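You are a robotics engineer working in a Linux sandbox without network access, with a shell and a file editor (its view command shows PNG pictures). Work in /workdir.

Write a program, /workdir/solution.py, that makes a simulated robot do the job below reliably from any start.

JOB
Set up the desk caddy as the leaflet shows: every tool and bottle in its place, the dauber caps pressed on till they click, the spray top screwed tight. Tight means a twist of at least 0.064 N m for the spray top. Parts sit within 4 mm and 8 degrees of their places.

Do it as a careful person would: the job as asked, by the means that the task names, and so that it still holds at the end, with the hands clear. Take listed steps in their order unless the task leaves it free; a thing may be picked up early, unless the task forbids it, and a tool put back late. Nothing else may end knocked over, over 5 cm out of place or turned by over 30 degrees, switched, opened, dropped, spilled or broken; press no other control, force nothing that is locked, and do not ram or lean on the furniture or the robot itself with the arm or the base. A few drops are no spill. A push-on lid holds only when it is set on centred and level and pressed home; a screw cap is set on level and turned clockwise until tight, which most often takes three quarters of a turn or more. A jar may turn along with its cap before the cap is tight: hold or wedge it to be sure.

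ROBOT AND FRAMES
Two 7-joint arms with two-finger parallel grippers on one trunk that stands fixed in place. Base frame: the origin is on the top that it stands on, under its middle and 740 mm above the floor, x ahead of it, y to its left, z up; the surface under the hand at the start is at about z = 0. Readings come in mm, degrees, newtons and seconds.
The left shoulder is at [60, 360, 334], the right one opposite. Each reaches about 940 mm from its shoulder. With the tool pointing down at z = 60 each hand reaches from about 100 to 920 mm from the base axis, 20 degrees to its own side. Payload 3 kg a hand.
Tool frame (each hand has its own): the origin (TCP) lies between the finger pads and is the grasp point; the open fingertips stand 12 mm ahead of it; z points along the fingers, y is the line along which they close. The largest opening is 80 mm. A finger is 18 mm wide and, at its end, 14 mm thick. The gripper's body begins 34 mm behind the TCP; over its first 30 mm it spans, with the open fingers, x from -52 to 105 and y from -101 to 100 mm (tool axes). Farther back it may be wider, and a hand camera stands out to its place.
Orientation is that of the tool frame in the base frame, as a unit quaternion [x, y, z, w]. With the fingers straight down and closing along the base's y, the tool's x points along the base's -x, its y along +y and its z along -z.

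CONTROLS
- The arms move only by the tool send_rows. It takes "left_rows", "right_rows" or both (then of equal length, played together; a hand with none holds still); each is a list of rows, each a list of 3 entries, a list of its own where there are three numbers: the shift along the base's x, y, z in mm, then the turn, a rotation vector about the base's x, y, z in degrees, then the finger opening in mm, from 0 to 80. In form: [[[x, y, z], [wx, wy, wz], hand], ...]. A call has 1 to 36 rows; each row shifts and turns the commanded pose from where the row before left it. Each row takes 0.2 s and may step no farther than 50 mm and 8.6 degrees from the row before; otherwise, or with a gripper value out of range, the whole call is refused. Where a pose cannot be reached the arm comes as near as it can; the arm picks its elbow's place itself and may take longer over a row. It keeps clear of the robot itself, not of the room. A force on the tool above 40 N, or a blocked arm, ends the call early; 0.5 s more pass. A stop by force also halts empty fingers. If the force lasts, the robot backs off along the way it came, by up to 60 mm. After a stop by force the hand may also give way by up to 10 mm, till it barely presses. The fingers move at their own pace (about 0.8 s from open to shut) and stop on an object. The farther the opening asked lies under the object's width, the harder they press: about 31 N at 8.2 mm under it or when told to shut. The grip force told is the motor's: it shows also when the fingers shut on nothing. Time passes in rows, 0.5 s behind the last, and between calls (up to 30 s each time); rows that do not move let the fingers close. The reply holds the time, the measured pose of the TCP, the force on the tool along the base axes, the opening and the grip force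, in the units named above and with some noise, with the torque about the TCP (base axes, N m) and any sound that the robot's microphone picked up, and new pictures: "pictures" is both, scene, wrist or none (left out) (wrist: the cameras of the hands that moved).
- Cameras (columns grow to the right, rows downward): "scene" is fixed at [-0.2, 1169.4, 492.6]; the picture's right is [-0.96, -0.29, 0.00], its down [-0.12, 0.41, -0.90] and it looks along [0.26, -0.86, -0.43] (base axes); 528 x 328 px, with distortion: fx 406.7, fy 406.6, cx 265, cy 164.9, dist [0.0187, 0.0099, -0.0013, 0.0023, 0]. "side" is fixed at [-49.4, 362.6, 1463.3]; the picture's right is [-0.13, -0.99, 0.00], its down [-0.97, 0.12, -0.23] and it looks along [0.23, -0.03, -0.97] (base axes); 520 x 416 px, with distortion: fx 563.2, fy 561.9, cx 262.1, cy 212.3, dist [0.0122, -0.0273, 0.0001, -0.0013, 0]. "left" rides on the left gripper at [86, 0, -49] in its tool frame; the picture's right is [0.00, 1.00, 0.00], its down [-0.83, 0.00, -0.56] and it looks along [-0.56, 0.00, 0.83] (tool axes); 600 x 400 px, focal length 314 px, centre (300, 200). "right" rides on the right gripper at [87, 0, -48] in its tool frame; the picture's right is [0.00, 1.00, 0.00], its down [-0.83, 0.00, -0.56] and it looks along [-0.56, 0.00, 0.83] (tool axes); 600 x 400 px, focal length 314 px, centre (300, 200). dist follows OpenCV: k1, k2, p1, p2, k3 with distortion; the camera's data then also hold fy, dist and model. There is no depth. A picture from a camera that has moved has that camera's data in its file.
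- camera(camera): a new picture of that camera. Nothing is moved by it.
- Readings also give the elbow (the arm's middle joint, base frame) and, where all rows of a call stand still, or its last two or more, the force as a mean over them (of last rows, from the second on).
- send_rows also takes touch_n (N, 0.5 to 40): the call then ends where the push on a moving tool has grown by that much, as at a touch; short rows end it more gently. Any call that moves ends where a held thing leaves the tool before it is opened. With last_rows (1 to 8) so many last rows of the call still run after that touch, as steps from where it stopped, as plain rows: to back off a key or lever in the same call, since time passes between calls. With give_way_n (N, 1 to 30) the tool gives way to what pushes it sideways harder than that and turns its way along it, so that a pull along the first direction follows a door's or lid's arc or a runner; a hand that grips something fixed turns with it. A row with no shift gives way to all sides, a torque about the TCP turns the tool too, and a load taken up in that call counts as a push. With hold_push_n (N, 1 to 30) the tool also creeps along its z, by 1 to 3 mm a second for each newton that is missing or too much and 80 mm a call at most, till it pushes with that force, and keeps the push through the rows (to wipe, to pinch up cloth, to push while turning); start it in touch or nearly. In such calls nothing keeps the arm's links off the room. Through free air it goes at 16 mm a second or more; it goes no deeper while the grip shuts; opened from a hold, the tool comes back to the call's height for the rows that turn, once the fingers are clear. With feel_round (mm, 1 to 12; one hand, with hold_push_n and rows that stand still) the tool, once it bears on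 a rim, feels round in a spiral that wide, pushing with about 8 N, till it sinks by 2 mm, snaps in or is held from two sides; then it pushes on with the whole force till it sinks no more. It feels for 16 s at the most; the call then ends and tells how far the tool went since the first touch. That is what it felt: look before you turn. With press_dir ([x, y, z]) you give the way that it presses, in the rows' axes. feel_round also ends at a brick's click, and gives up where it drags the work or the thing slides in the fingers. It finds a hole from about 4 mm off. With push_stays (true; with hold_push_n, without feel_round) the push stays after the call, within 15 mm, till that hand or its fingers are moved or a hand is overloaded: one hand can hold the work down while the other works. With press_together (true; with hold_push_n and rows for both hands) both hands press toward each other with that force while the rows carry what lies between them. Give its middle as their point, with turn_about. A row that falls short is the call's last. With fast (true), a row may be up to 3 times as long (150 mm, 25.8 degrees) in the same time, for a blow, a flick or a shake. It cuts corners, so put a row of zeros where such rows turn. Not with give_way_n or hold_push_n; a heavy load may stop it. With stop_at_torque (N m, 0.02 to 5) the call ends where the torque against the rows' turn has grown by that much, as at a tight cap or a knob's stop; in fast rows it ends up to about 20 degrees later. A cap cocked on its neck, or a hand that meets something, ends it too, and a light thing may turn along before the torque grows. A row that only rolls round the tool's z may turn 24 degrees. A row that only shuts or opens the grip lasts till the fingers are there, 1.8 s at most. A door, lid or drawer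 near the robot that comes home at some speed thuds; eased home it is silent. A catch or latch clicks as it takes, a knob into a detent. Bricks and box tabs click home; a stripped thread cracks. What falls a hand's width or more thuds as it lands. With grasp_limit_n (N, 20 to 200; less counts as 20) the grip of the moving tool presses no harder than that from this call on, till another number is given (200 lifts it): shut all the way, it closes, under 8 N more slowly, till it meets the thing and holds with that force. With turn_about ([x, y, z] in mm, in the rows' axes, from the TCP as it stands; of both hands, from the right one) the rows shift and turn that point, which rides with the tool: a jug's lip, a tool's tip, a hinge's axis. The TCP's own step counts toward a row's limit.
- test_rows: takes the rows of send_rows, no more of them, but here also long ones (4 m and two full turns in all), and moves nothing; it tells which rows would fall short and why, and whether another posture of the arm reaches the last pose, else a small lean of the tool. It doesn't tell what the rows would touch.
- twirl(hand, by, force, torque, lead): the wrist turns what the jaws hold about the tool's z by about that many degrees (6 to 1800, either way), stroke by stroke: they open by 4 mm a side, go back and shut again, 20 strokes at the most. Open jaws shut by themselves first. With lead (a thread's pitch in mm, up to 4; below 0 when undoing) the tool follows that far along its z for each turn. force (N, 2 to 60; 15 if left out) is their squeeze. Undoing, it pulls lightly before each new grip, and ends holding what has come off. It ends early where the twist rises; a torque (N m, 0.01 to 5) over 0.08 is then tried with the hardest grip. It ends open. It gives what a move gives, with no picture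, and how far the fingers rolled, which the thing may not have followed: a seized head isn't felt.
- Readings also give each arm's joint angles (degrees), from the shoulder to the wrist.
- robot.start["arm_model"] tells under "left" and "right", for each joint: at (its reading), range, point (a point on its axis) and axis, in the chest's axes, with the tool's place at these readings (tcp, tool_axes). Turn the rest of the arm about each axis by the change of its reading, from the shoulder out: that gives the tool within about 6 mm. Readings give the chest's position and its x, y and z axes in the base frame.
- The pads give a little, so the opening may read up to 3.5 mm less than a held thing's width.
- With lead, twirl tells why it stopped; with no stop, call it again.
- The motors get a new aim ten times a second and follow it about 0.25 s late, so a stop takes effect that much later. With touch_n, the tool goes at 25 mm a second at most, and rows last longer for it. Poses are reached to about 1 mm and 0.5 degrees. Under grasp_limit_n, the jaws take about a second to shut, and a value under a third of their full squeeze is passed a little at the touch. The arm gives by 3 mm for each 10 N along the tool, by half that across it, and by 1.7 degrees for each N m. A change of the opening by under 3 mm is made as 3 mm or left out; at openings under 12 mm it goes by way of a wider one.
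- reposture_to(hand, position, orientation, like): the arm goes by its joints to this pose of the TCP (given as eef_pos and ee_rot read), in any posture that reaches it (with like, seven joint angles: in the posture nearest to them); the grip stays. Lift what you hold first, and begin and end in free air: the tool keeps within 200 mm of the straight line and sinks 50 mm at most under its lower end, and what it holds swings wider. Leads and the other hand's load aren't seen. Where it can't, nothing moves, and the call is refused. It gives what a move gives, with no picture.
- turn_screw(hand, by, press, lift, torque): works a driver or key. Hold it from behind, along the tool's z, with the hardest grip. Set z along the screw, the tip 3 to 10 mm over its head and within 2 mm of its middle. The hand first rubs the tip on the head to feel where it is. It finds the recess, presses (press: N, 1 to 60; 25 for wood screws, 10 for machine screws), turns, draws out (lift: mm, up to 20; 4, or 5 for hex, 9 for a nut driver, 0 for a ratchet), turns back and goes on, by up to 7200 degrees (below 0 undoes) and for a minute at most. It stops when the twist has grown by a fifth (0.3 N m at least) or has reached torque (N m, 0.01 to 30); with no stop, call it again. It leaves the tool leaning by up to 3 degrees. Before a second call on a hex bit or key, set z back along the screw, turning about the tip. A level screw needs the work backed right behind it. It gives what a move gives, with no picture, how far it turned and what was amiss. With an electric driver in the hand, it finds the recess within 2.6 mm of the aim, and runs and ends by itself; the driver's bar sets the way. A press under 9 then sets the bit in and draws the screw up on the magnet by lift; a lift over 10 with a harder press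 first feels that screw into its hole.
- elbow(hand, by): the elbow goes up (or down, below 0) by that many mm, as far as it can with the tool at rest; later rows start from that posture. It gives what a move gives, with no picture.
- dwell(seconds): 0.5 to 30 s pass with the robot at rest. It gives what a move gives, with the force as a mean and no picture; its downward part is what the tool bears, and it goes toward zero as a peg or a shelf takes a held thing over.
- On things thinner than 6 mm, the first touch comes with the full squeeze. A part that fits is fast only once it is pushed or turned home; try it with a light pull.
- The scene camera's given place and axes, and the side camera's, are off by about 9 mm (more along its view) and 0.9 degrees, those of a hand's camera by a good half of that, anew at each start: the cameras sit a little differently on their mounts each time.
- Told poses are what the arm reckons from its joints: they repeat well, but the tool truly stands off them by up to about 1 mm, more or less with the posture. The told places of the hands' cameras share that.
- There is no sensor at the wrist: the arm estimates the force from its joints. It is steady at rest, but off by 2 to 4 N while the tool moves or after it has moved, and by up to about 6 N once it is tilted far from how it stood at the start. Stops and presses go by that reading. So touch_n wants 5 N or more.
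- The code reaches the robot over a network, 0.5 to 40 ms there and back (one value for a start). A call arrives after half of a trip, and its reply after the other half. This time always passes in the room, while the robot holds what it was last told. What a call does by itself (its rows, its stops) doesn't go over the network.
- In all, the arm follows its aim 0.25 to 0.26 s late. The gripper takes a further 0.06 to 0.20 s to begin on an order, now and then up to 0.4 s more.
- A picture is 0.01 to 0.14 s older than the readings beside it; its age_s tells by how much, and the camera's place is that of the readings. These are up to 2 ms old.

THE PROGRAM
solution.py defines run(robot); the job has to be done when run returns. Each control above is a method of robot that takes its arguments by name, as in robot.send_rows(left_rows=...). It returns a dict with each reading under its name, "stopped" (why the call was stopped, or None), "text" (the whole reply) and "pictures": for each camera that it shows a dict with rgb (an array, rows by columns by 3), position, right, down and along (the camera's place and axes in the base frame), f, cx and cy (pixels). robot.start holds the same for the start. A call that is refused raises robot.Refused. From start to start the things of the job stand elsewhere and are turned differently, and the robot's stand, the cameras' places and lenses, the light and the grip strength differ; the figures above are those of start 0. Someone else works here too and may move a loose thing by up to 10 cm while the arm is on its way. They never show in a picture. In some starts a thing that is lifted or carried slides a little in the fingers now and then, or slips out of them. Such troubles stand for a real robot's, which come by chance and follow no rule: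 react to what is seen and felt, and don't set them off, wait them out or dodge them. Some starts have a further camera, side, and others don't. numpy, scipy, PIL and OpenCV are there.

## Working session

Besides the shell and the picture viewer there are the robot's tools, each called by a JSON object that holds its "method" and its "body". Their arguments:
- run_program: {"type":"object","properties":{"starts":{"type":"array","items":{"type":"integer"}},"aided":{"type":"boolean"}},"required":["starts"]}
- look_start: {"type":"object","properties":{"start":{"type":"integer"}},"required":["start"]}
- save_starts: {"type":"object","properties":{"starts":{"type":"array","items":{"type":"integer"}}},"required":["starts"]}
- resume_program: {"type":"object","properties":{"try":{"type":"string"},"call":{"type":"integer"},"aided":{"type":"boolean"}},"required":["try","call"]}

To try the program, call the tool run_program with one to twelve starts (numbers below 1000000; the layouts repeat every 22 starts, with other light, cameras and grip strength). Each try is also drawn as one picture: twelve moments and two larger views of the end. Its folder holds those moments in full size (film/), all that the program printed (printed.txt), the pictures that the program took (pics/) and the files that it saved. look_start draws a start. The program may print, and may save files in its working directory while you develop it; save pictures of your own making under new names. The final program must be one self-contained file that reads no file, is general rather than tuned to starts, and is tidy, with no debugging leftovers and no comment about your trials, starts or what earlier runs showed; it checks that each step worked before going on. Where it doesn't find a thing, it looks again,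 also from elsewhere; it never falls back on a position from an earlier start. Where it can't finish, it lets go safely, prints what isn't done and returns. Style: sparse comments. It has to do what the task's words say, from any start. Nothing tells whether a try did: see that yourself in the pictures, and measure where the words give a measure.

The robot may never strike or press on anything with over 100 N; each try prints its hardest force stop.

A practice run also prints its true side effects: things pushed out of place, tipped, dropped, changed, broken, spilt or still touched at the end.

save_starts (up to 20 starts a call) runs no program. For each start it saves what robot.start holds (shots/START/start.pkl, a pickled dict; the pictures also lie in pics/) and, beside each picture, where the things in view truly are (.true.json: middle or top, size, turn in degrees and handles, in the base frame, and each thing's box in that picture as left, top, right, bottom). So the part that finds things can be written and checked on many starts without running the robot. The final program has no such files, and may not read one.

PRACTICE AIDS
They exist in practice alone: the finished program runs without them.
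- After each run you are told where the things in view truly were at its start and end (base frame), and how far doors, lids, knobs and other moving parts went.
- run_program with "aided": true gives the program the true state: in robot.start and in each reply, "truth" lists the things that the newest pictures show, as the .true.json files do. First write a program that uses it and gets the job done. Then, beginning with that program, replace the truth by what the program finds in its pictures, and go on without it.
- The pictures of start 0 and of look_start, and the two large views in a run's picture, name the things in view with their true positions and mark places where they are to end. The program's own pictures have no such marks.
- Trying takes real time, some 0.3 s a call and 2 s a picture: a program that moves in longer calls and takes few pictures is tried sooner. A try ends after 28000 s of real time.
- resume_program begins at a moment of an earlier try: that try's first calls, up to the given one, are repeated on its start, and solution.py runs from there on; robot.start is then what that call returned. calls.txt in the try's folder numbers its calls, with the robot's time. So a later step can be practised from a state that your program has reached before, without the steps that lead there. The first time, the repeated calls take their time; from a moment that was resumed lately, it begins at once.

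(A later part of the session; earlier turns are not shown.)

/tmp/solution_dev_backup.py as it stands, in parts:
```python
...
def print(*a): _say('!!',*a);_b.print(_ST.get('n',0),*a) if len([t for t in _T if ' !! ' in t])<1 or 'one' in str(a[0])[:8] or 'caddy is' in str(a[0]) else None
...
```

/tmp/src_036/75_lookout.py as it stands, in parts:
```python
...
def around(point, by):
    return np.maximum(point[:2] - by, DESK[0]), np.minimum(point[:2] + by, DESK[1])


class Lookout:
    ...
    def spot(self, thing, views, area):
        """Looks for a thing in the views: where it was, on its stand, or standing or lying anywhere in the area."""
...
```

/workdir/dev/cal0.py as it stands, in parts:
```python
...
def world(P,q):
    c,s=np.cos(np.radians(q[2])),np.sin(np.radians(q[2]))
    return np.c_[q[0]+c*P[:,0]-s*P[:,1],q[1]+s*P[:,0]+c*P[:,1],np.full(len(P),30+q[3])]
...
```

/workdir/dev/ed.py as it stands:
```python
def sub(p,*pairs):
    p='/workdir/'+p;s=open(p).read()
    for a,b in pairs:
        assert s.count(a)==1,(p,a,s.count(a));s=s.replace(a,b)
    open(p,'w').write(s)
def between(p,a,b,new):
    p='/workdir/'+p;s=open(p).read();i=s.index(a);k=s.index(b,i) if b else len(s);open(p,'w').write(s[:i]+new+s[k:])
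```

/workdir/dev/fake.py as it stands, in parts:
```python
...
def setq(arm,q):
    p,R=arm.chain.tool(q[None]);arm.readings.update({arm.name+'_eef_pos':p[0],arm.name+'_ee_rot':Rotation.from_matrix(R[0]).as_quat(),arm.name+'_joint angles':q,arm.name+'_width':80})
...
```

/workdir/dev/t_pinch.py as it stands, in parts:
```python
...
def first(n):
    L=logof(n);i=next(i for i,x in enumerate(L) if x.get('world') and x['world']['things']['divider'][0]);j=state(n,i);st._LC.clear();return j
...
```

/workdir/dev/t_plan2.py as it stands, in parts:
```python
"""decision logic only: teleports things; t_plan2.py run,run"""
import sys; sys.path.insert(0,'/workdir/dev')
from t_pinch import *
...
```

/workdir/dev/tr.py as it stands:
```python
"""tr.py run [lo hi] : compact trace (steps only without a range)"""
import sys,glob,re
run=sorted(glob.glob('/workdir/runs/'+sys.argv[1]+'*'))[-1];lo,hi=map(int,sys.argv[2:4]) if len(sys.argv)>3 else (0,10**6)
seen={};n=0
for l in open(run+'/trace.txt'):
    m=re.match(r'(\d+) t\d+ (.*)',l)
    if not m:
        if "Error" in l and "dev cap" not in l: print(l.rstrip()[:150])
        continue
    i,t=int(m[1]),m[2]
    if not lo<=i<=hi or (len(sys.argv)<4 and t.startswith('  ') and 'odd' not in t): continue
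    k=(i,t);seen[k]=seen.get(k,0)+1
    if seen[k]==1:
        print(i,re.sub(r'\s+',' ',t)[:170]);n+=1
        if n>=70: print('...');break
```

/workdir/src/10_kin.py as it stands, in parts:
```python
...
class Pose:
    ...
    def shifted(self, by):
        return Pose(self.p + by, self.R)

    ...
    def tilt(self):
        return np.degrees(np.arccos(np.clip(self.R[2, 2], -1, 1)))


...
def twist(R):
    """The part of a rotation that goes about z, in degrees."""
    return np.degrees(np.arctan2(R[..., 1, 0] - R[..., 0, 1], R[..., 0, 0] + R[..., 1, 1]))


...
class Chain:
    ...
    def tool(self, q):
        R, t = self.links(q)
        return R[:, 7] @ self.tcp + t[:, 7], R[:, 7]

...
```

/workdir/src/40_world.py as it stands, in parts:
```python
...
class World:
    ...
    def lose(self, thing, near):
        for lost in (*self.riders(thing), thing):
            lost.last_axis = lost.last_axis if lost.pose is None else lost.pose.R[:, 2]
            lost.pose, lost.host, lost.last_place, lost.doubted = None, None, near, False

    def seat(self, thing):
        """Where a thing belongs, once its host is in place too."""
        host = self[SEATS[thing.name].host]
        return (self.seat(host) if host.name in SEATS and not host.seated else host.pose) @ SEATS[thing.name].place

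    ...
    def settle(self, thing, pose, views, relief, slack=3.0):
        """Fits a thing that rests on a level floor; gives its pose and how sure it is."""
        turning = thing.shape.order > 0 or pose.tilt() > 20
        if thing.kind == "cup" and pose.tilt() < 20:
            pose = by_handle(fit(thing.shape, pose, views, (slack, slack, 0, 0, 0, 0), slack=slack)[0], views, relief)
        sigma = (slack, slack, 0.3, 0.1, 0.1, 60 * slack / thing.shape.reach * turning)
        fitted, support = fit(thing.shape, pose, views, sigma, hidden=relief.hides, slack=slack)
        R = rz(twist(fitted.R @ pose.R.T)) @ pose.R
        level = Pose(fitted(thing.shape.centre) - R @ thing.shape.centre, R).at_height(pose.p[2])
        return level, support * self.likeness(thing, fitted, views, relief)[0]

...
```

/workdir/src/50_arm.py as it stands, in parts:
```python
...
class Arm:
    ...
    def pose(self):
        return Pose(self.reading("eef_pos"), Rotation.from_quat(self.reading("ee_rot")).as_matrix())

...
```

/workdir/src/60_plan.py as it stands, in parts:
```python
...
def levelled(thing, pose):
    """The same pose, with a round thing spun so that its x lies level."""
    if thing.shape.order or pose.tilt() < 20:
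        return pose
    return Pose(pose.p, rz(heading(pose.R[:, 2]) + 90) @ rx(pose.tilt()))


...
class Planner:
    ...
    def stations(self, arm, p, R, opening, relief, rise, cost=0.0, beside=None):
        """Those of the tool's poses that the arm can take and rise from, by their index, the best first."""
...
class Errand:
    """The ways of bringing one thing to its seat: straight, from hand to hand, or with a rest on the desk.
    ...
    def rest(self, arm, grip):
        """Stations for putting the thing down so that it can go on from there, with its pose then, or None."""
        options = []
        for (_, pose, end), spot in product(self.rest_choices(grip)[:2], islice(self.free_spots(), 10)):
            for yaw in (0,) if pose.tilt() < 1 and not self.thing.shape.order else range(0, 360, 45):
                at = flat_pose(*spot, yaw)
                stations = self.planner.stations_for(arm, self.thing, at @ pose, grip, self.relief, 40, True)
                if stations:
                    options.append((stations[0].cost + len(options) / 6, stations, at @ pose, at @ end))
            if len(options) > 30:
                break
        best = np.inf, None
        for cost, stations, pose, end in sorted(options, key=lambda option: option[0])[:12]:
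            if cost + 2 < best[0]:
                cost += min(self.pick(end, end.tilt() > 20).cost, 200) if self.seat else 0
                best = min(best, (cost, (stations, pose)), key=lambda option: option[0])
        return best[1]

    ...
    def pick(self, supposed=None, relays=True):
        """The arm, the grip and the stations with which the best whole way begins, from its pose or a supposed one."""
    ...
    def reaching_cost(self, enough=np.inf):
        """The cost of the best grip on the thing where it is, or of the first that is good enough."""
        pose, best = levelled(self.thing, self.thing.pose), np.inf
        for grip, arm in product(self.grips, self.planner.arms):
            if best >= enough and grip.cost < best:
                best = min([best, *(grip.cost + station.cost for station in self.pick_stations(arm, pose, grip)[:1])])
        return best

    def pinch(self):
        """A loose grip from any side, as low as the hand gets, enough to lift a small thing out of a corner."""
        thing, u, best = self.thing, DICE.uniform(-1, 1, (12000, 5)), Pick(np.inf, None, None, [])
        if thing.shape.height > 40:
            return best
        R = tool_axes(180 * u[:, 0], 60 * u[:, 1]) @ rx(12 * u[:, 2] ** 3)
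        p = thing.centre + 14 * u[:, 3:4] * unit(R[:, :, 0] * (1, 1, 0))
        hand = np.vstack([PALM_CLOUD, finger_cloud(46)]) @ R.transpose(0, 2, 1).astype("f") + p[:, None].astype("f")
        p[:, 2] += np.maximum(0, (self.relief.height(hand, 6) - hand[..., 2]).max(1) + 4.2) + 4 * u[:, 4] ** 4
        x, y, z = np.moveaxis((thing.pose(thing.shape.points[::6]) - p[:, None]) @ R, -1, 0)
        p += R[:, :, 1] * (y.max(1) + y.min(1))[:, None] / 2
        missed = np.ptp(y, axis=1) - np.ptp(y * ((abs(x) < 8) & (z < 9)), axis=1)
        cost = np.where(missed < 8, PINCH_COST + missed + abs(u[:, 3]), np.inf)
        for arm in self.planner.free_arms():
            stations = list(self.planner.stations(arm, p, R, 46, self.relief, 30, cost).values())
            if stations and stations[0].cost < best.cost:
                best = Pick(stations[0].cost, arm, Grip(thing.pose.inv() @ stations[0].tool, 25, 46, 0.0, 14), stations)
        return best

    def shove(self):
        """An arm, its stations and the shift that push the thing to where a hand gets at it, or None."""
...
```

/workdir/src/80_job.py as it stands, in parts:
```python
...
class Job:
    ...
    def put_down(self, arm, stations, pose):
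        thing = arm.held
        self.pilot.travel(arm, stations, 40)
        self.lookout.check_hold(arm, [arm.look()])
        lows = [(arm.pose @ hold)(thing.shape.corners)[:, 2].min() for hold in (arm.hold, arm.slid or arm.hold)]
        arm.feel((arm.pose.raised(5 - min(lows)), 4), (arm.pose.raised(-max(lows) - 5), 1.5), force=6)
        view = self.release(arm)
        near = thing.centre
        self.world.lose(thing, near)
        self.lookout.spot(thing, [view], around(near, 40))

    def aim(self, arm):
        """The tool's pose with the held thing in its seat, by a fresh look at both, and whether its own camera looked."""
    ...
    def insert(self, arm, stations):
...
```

```bash
cd /workdir && cat > /tmp/e1.py <<'EOF'
import sys; sys.path.insert(0,'/workdir/dev')
from ed import *
sub('src/60_plan.py',('''    if thing.shape.order or pose.tilt() < 20:
        return pose''','''    if thing.shape.order or not 20 < pose.tilt() < 160:
        return pose'''))
sub('src/40_world.py',('''turning = thing.shape.order > 0 or pose.tilt() > 20''','''turning = thing.shape.order > 0 or 20 < pose.tilt() < 160'''))
EOF
python /tmp/e1.py && python dev/build.py dev && ls runs | tail -40 | tr '\n' ' '; echo; python dev/tr.py 036_start299 185 235 | cut -c1-170 | head -40
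(OMP_NUM_THREADS=1 timeout 560 python dev/t_plan2.py 036_start308 036_start309 036_start290 036_start294 036_start296 036_start297 > /tmp/p1.txt 2>&1 &
OMP_NUM_THREADS=1 timeout 560 python dev/t_plan2.py 036_start299 036_start300 036_start301 036_start303 036_start304 036_start305 > /tmp/p2.txt 2>&1; sleep 20; cat /tmp/p1.txt /tmp/p2.txt)
```

```text
030_start64 031_start220 031_start221 031_start222 031_start223 031_start224 031_start225 031_start226 031_start227 031_start228 031_start229 031_start230 031_start231 033_start254 033_start255 034_start276 034_start277 034_start278 034_start279 034_start280 034_start281 034_start282 034_start283 034_start284 034_start285 034_start286 034_start287 035_start0 036_start290 036_start294 036_start296 036_start297 036_start299 036_start300 036_start301 036_start303 036_start304 036_start305 036_start308 036_start309 
186  sight second cap [1. 2.6 0. ] -0.0 0.89
186 take third cap left s22 b15 y0 c7.3 at [ 267.8 -309.4 0. ] y-0.0 t0
189 refused reposture_to it found no way there; nothing moved
191 refused reposture_to it found no way there; nothing moved
193 refused reposture_to it found no way there; nothing moved
195 refused reposture_to it found no way there; nothing moved
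197  travel left [ 270. -308. 43.] c10.5 q[41, 56, 34, 91, -21, 40, 108]
198  sight third cap [-0.4 -1.2 0. ] -0.0 0.94
199  feel False left [ 0.2 0.1 -0.4] F[ 1. -2. 2.]
201  hold [-0.2 -0.2 -0.1] [ 0.1 -0. -0. ] like 0.97 own w 30.8 
201 insert third cap left s21 b15 y30 c1.0
203  odd {'heard': 'thud'}
203 !! third cap: it slipped out of the left hand
205 seek third cap
207  travel left [ 356. -103. 179.] c0.4 q[-15, 26, 69, 138, 30, 16, 89]
210  travel left [ 179. -134. 170.] c3.2 q[28, 10, 50, 138, -42, 34, 94]
211  find third cap [ 266.7 -233.7 0. ] y-0.0 t0 0.87
211  find third cap [ 269.2 -236.2 16.1] y-141.1 t90 0.53
211  find third cap [266.4 28.7 30. ] y-0.0 t0 0.22
211  find third cap [471.1 10.2 46.1] y-88.0 t90 0.35
211  find third cap [474.3 -46.8 20. ] y0.0 t0 0.05
211  find third cap [497.4 18.5 36.1] y-86.0 t90 0.34
211  find third cap [512.7 35.3 14. ] y0.0 t0 0.51
211  find third cap [476. 21.8 30.1] y-97.6 t90 0.37
211  find third cap [532.8 40.9 6. ] y0.0 t0 0.45
211  find third cap [509.6 -51.3 22.1] y-105.4 t90 0.32
211  seek [ 266.7 -233.7 0. ] y-0.0 t0
211 take third cap left s14 b0 y0 c3.0 at [ 266.7 -233.7 0. ] y-0.0 t0
213  travel left [ 266. -234. 39.] c0.0 q[34, 50, 39, 105, -46, 43, 84]
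214  sight third cap [-0.5 0.4 0. ] -0.0 0.77
215  feel False left [0.1 0.3 0.1] F[ 0. -2. 1.]
217  hold [-0. 0.1 0.6] [-0. 0.1 0. ] like 0.96 own w 31.5 
217 insert third cap left s14 b-0 y-15 c3.0
219  travel left [ 363. -108. 123.] c3.0 q[3, 34, 54, 123, -42, 43, 41]
220  hold [-0.1 0.1 0.2] [-0. 0.1 0. ] like 0.97 own w 31.2 
220  sight caddy [-0.9 -0.2 0. ] 0.4 0.81
220  aim [ -1.8 -0.3 -37.9] [-0. 0. -0.] True
221  feel True left [-0.6 -0.5 5. ] F[ 1. -2. 1.]
222  push [ 360.7 -112.4 98.4] Fz11 Tz0.18 
223  feel True left [-0.2 0.5 18.9] F[2. 0. 2.]
308 L0 44s third:l24/24PA first:r20/8 spray:r40/0 mop b:l20/12 creas:l20/0 ruler:l29/2
309 L1 40s first:l31/31PA spray:l24/1 creas:l20/0 ruler:l24/2
290 L4 63s miste:l1/0A third:r13/8A dome :r1/0A spray:r45/10A spray:l29/6 glue :l21/15 mop b:l24/5 creas:l17/2 ruler:l18/3
294 L8 47s spray:l16/16PA spray:r25/3 mop b:r17/10
296 L10 55s spray:l24/1 dome :r16/0 mop b:l25/6 creas:l26/1 ruler:l37/3
297 L11 32s secon:l17/6 spray:l41/0 !!cup creas:r18/4 ruler:l22/11 !!cup !!cup
299 L13 43s spray:l24/1 !!cup creas:r17/3 ruler:r21/5 !!cup !!cup
300 L14 68s !!spray top mop b:l20/12 creas:l19/0 ruler:l29/2 !!spray top !!spray top
301 L15 38s third:r22/15 spray:r41/0 mop b:l18/10 ruler:l16/2
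303 L17 58s spray:r16/16PA first:l16/8 sprit:r15/9 spray:l24/1 mop b:l18/12 creas:l22/1 ruler:l30/2
304 L18 47s spray:r21/21PA spray:l26/3 mop b:l21/15 creas:l21/1 ruler:l25/3
305 L19 63s spray:l20/20PA scrub:l15/6 spray:l28/4 mop b:l18/11 creas:l24/0 ruler:l30/1
```

```bash
cd /workdir && cat dev/t_pinch.py | head -20 && cat > /tmp/t1.py <<'EOF'
import sys; sys.path.insert(0,'/workdir/dev')
sys.argv=sys.argv[:1]
from t_pinch import *
from fake import setq
for n,name in (('036_start297','cup'),('036_start299','cup'),('036_start300','spray top')):
    j=first(n);W=j.world;P=j.planner
    for a in j.arms: a.held=None;setq(a,a.berth.posture)
    t=W[name];print(n,name,None if t.pose is None else (t.pose.p.round(),round(twist(t.pose.R)),round(t.pose.tilt())),W['caddy'].pose.p.round(),round(twist(W['caddy'].pose.R)))
    if t.pose is not None:
        E=Errand(P,t,W.seat(t));print(E.pick().cost,E.reaching_cost(),E.pinch().cost)
EOF
OMP_NUM_THREADS=1 python /tmp/t1.py
```

```text
import sys; sys.path.insert(0,'/workdir/dev')
from st import *
import st
np.set_printoptions(suppress=True,precision=0,linewidth=200)
def pinches(P,t,side,N=6000):
    W=P.world;u=DICE.uniform(-1,1,(N,5));R=tool_axes(180*u[:,0],60*u[:,1])@rx(side*u[:,2])
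    top=t.pose(t.shape.corners)[:,2].max()
    tip=t.centre*(1,1,0)+UP*(top*(.45+.25*u[:,3:4]))+R[:,:,0]*7*u[:,4:5]
    p=tip-R[:,:,2]*10
    rel=W.relief(t)
    for a in P.arms:
        S=[(round(float(s.cost),1),int(180*u[i,0]),int(60*u[i,1]),int(side*u[i,2]),int(s.tool.p[2])) for i,s in P.stations(a,p,R,44,rel,30).items()]
        if S: print('   ',side,a.name,len(S),sorted(S)[:3])
def first(n):
    L=logof(n);i=next(i for i,x in enumerate(L) if x.get('world') and x['world']['things']['divider'][0]);j=state(n,i);st._LC.clear();return j
if __name__=='__main__':
  for n in ('034_start286','034_start287','031_start224','031_start228','034_start278','034_start281','034_start282','034_start283'):
    j=first(n);W=j.world;P=j.planner
    for name in (*CAPS,'spray top'):
        t=W[name]
036_start297 cup None [308.  30.  -0.] -90
036_start299 cup None [318.   7.  -0.] -90
036_start300 spray top (array([188., 356.,  15.]), 11, 105) [313. 328.  -0.] -89
inf inf 32.76505927211024
```

```bash
cd /workdir && python dev/tr.py 036_start300 | grep -v -E "^[0-9]+  (find|sight|audit)" | grep -n -i -A7 "spray top" | cut -c1-160 | head -40; cat > /tmp/t1.py <<'EOF'
import sys; sys.path.insert(0,'/workdir/dev')
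sys.argv=sys.argv[:1]
from t_pinch import *
from fake import setq,gd
j=first('036_start300');W=j.world;P=j.planner
for a in j.arms: a.held=None;setq(a,a.berth.posture)
t=W['spray top']
for k in range(5):
    E=Errand(P,t,W.seat(t));t0=time.time();p=E.pinch();print(round(p.cost,1),p.arm and p.arm.name,p.arm and (p.stations[0].tool.p.round(),p.stations[0].tool.R[:,2].round(2)*100,p.stations[0].strain),round(time.time()-t0,1))
s=Errand(P,t,W.seat(t)).shove();print(s and (s[0].name,s[2]))
W.keep_out[:]=0
E=Errand(P,t,W.seat(t));print(E.pick().cost,E.reaching_cost(),E.pinch().cost)
EOF
OMP_NUM_THREADS=1 python /tmp/t1.py
```

```text
1:60 set_aside spray top
2:60 take spray top left s15 b102 y36 c28.7 at [188. 355.7 15. ] y11.5 t105
3:79 abandon spray top
4:79 put_down spray top left [460. 763.6 15. ] y180.0 t105
5-82 refused reposture_to it found no way there; nothing moved
6-87  odd {'heard': 'thud'}
7:89 seek spray top
8-95 take divider right s68 b0 y0 c3.0 at [440.8 180.8 4. ] y-98.5 t0
9-108 insert divider right s68 b0 y-180 c2.3
10-112 refused reposture_to it found no way there; nothing moved
11-127 take black dauber right s63 b0 y0 c0.7 at [506. -17.5 0. ] y-0.0 t0
12-133 insert black dauber right s64 b-0 y-180 c0.3
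13-141 take teal dauber right s55 b15 y0 c1.0 at [454. 388.4 0. ] y-0.0 t0
14-147 insert teal dauber right s54 b15 y-120 c0.2
--
57:434 take spray top left s8 b90 y0 c50.5 at [461.5 822.8 15. ] y-88.7 t105
58:446 put_down spray top left [200. 76.4 15. ] y0.0 t105
59:457 take spray top right s16 b75 y0 c26.9 at [204.6 66.3 15. ] y-176.4 t105
60:473 put_down spray top right [200. 68. 5.3] y0.0 t28
61:480 seek spray top
62:530 !! spray top: the spray top is nowhere to be seen
63-530 take dome brush left s38 b0 y0 c4.6 at [424. 39.7 0. ] y-0.0 t0
64-536 insert dome brush left s39 b0 y15 c4.0
65-540 refused reposture_to it found no way there; nothing moved
66-542 refused reposture_to it found no way there; nothing moved
67-551 take cup left s62 b-30 y-40 c3.4 at [512.8 643.8 -0. ] y-122.3 t0
68-561 insert cup left s63 b-30 y-40 c0.7
69-568 seek cup
32.8 left (array([202., 340.,  20.]), array([-30.,   1., -95.]), np.float64(6.194426729365266)) 3.6
33.0 left (array([200., 340.,  22.]), array([-31.,   2., -95.]), np.float64(6.543729309756786)) 3.7
inf None None 3.5
34.1 left (array([202., 338.,  21.]), array([-27.,   7., -96.]), np.float64(6.207593468452774)) 3.1
27.3 left (array([204., 340.,  18.]), array([-26.,   1., -97.]), np.float64(6.14004584384545)) 3.2
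None
inf inf 25.942797838881972
```

```bash
cd /workdir && python dev/tr.py 036_start300 470 531 | cut -c1-130 | awk '!/find/ || $NF>0.3' | head -50; grep -i -E "spray|side eff|dropped|pushed" runs/036_start300/printed.txt | tail -5 | cut -c1-200
```

```text
470  sight spray top [-1.4 3.1 0. ] 0.7 0.19
470  find spray top [91.8 58.7 29. ] y-34.9 t105 0.36
471  feel False left [ 0.4 -0. -0.2] F[-0. -1. 0.]
473  hold [ 0. -0. -0.1] [0. 0. 0.] like 0.29 own w 22.0 
473 put_down spray top right [200. 68. 5.3] y0.0 t28
476  travel right [200. 69. 63.] c1.6 q[65, 37, 12, 109, -16, 82, -3]
477  hold [-0. 0. 0.4] [-0. -0. -0.] like 0.44 own w 21.8 
478  feel True left [-0.6 -0.1 26.7] F[1. 1. 2.]
480 seek spray top
482  travel right [238. 35. 185.] c0.4 q[48, 1, 7, 142, 43, 55, 44]
486  travel right [343. 64. 188.] c2.7 q[43, 9, 10, 128, 12, 51, -134]
489  travel right [405. 213. 220.] c5.1 q[47, 43, 15, 70, -2, 88, -157]
496  travel right [ 204. -755. 380.] c0.0 q[-68, -24, -2, 136, -1, 68, 1]
530  find spray top [198. 571.5 30. ] y0.0 t0 0.32
530  find spray top [218.3 661. 35. ] y-12.6 t105 0.31
530  find spray top [217.4 647.8 29. ] y-21.4 t105 0.33
530 !! spray top: the spray top is nowhere to be seen
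530 take dome brush left s38 b0 y0 c4.6 at [424. 39.7 0. ] y-0.0 t0
839 Not done: spray top
```

```bash
cd /workdir && python dev/tr.py 036_start300 440 481 | cut -c1-150 | grep -v "find" | head -30; python dev/sv.py 3 0.6 036_start300:445-487 2>&1 | tail -3
```

```text
440  travel right [ 203. -755. 380.] c0.0 q[-68, -24, -2, 136, -1, 68, 0]
442  travel left [452. 819. 56.] c2.5 q[-57, 34, 4, 127, -22, -1, -29]
443  sight spray top [-1.2 -0.5 0. ] -0.7 0.46
444  feel False left [-0.3 0.3 -0.1] F[1. 1. 0.]
446  hold [-0.1 0. -1. ] [ 0. 0.1 -0. ] like 0.57 own w 21.5 
446 put_down spray top left [200. 76.4 15. ] y0.0 t105
453  travel left [200. 66. 65.] c0.8 q[-13, 25, 70, 156, -51, 42, -166]
454  hold [-0.1 -0.1 -1. ] [ 0. 0. -0.] like 0.61 own w 21.5 suspect [ 4.2 -0.5 -2.3]
455  feel True left [0.5 0.1 4.8] F[ 2. -1. -0.]
457 take spray top right s16 b75 y0 c26.9 at [204.6 66.3 15. ] y-176.4 t105
463  travel left [205. 754. 380.] c0.0 q[-68, -24, -1, 136, -1, 68, 1]
469  travel right [204. 84. 53.] c3.3 q[33, 39, 43, 119, -37, 68, -172]
470  sight spray top [-1.4 3.1 0. ] 0.7 0.19
471  feel False left [ 0.4 -0. -0.2] F[-0. -1. 0.]
473  hold [ 0. -0. -0.1] [0. 0. 0.] like 0.29 own w 22.0 
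473 put_down spray top right [200. 68. 5.3] y0.0 t28
476  travel right [200. 69. 63.] c1.6 q[65, 37, 12, 109, -16, 82, -3]
477  hold [-0. 0. 0.4] [-0. -0. -0.] like 0.44 own w 21.8 
478  feel True left [-0.6 -0.1 26.7] F[1. 1. 2.]
480 seek spray top
```

View /workdir/view/a.png

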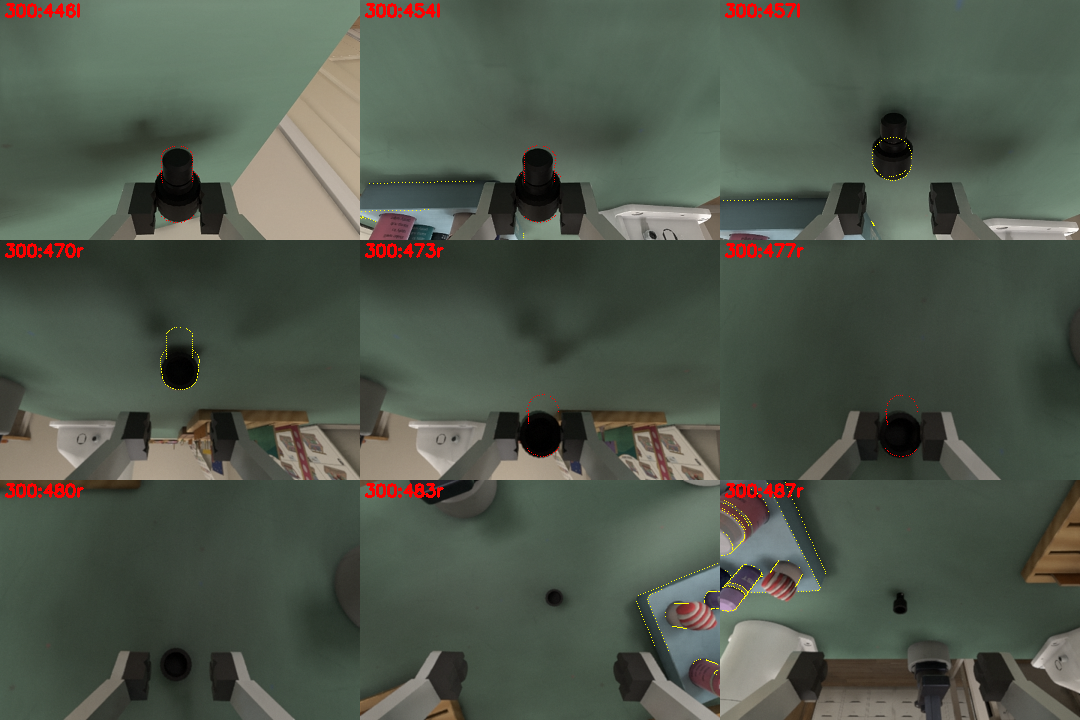

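```bash
cd /workdir && cat > /tmp/e1.py <<'EOF'
import sys; sys.path.insert(0,'/workdir/dev')
from ed import *
sub('src/80_job.py',('''        near = thing.centre
        self.world.lose(thing, near)
        self.lookout.spot(thing, [view], around(near, 40))
''','''        near = thing.centre
        thing.pose = pose.shifted((near - pose(thing.shape.centre)) * (1, 1, 0))
        if not self.lookout.spot(thing, [view], around(near, 40)):
            self.world.lose(thing, near)
'''))
sub('src/60_plan.py',
('''len(options) / 6, stations, at @ pose, at @ end))''','''len(options) / 6, stations, at @ end))'''),
('''        for cost, stations, pose, end in sorted(options''','''        for cost, stations, end in sorted(options'''),
('''(cost, (stations, pose)), key''','''(cost, (stations, end)), key'''),
('''DICE.uniform(-1, 1, (12000, 5))''','''DICE.uniform(-1, 1, (20000, 5))'''))
EOF
python /tmp/e1.py && python dev/build.py dev && cat dev/rec.py | head -50; grep -n "" runs/036_start299/calls.txt | sed -n 203,208p | cut -c1-150
```

```text
import pickle as _pickle, traceback as _tb, time as _time, builtins as _b
CAP_T,CAP_N=2100,14
_T=[];LOG=[];_ST={}
def _say(*a):
    _T.append('%d t%.0f '%(_ST.get('n',0),_ST.get('t',0))+' '.join(str(x) for x in a))
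    with open('trace.txt','a') as f: f.write(_T[-1]+'\n')
def print(*a): _say('!!',*a);_b.print(_ST.get('n',0),*a) if len([t for t in _T if ' !! ' in t])<1 or 'one' in str(a[0])[:8] or 'caddy is' in str(a[0]) else None
def _world():
    j=_ST.get('job')
    if not j: return None
    tp=lambda q:None if q is None else (q.p.copy(),q.R.copy())
    return {'things':{n:(tp(t.pose),t.host and t.host.name,t.fast) for n,t in j.world.things.items()},'wall':j.world.wall,
      'arms':{a.name:(tp(a.camera.error),a.camera.tables,a.held and a.held.name,tp(a.hold),a.taken and [tp(x) for x in a.taken],a.opening) for a in j.arms}}
class _Rec:
    def __init__(s,robot):
        s.r=robot; s.start=dict(robot.start); s.Refused=robot.Refused; LOG.append(s.strip(robot.start))
    def strip(s,r):
        r=dict(r); r['pictures']={c:{**p,'rgb':cv2.imencode('.png',p['rgb'],[cv2.IMWRITE_PNG_COMPRESSION,1])[1]} for c,p in (r.get('pictures') or {}).items()}; return r
    def __getattr__(s,n):
        f=getattr(s.r,n)
        def g(**k):
            w=_world();_ST['n']=len(LOG)
            if _ST.get('t',0)>CAP_T or sum(' !! ' in t for t in _T)>CAP_N: raise RuntimeError('dev cap')
            try: r=f(**k)
            except s.Refused as e:
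                LOG.append({'call':(n,k),'refused':str(e),'world':w});_say('refused',n,str(e)[:80]); raise
            LOG.append({**s.strip(r),'call':(n,k),'world':w});_ST['t']=r.get('clock',_ST.get('t',0))
            odd={a:b for a,b in r.items() if any(x in a for x in ('leant','hardest','heard','out of reach','felt','feel')) and 'every row' not in a}
            if odd: _say('  odd',str(odd)[:200])
            if n=='test_rows' and 'fall short' in r['text']: _say('  test',r['text'][r['text'].find('fall short'):][12:90])
            return r
        return g
def _wrap(cls,name,before=None,after=None):
    f=getattr(cls,name)
    def g(s,*a,**k):
        if before: _say(name,before(s,*a,**k))
        r=f(s,*a,**k)
        if after and (txt:=str(after(s,r,*a,**k)))!='[]': _say('  '+name,txt)
        return r
    setattr(cls,name,g)
def _gd(g):
    a=-g.R[:,2];return 's%.0f b%.0f y%.0f'%(g.p[2],np.degrees(np.arccos(np.clip(a[2],-1,1)))*(-1 if g.R[2,0]<0 else 1),heading(g.R[:,1])-90)
def _pd(q): return None if q is None else '%s y%.1f t%.0f'%(q.p.round(1),twist(q.R),q.tilt())
HOOKS
_run=run
def run(robot):
    np.set_printoptions(suppress=True,precision=2,linewidth=170)
    robot=_Rec(robot)
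    init=Job.__init__
    def keep(s,r): init(s,r);_ST['job']=s
203:203 454.8 s send_rows
204:204 455.7 s send_rows
205:205 457.3 s test_rows
206:206 463.4 s send_rows
207:207 464.4 s send_rows
208:208 467.1 s test_rows
```

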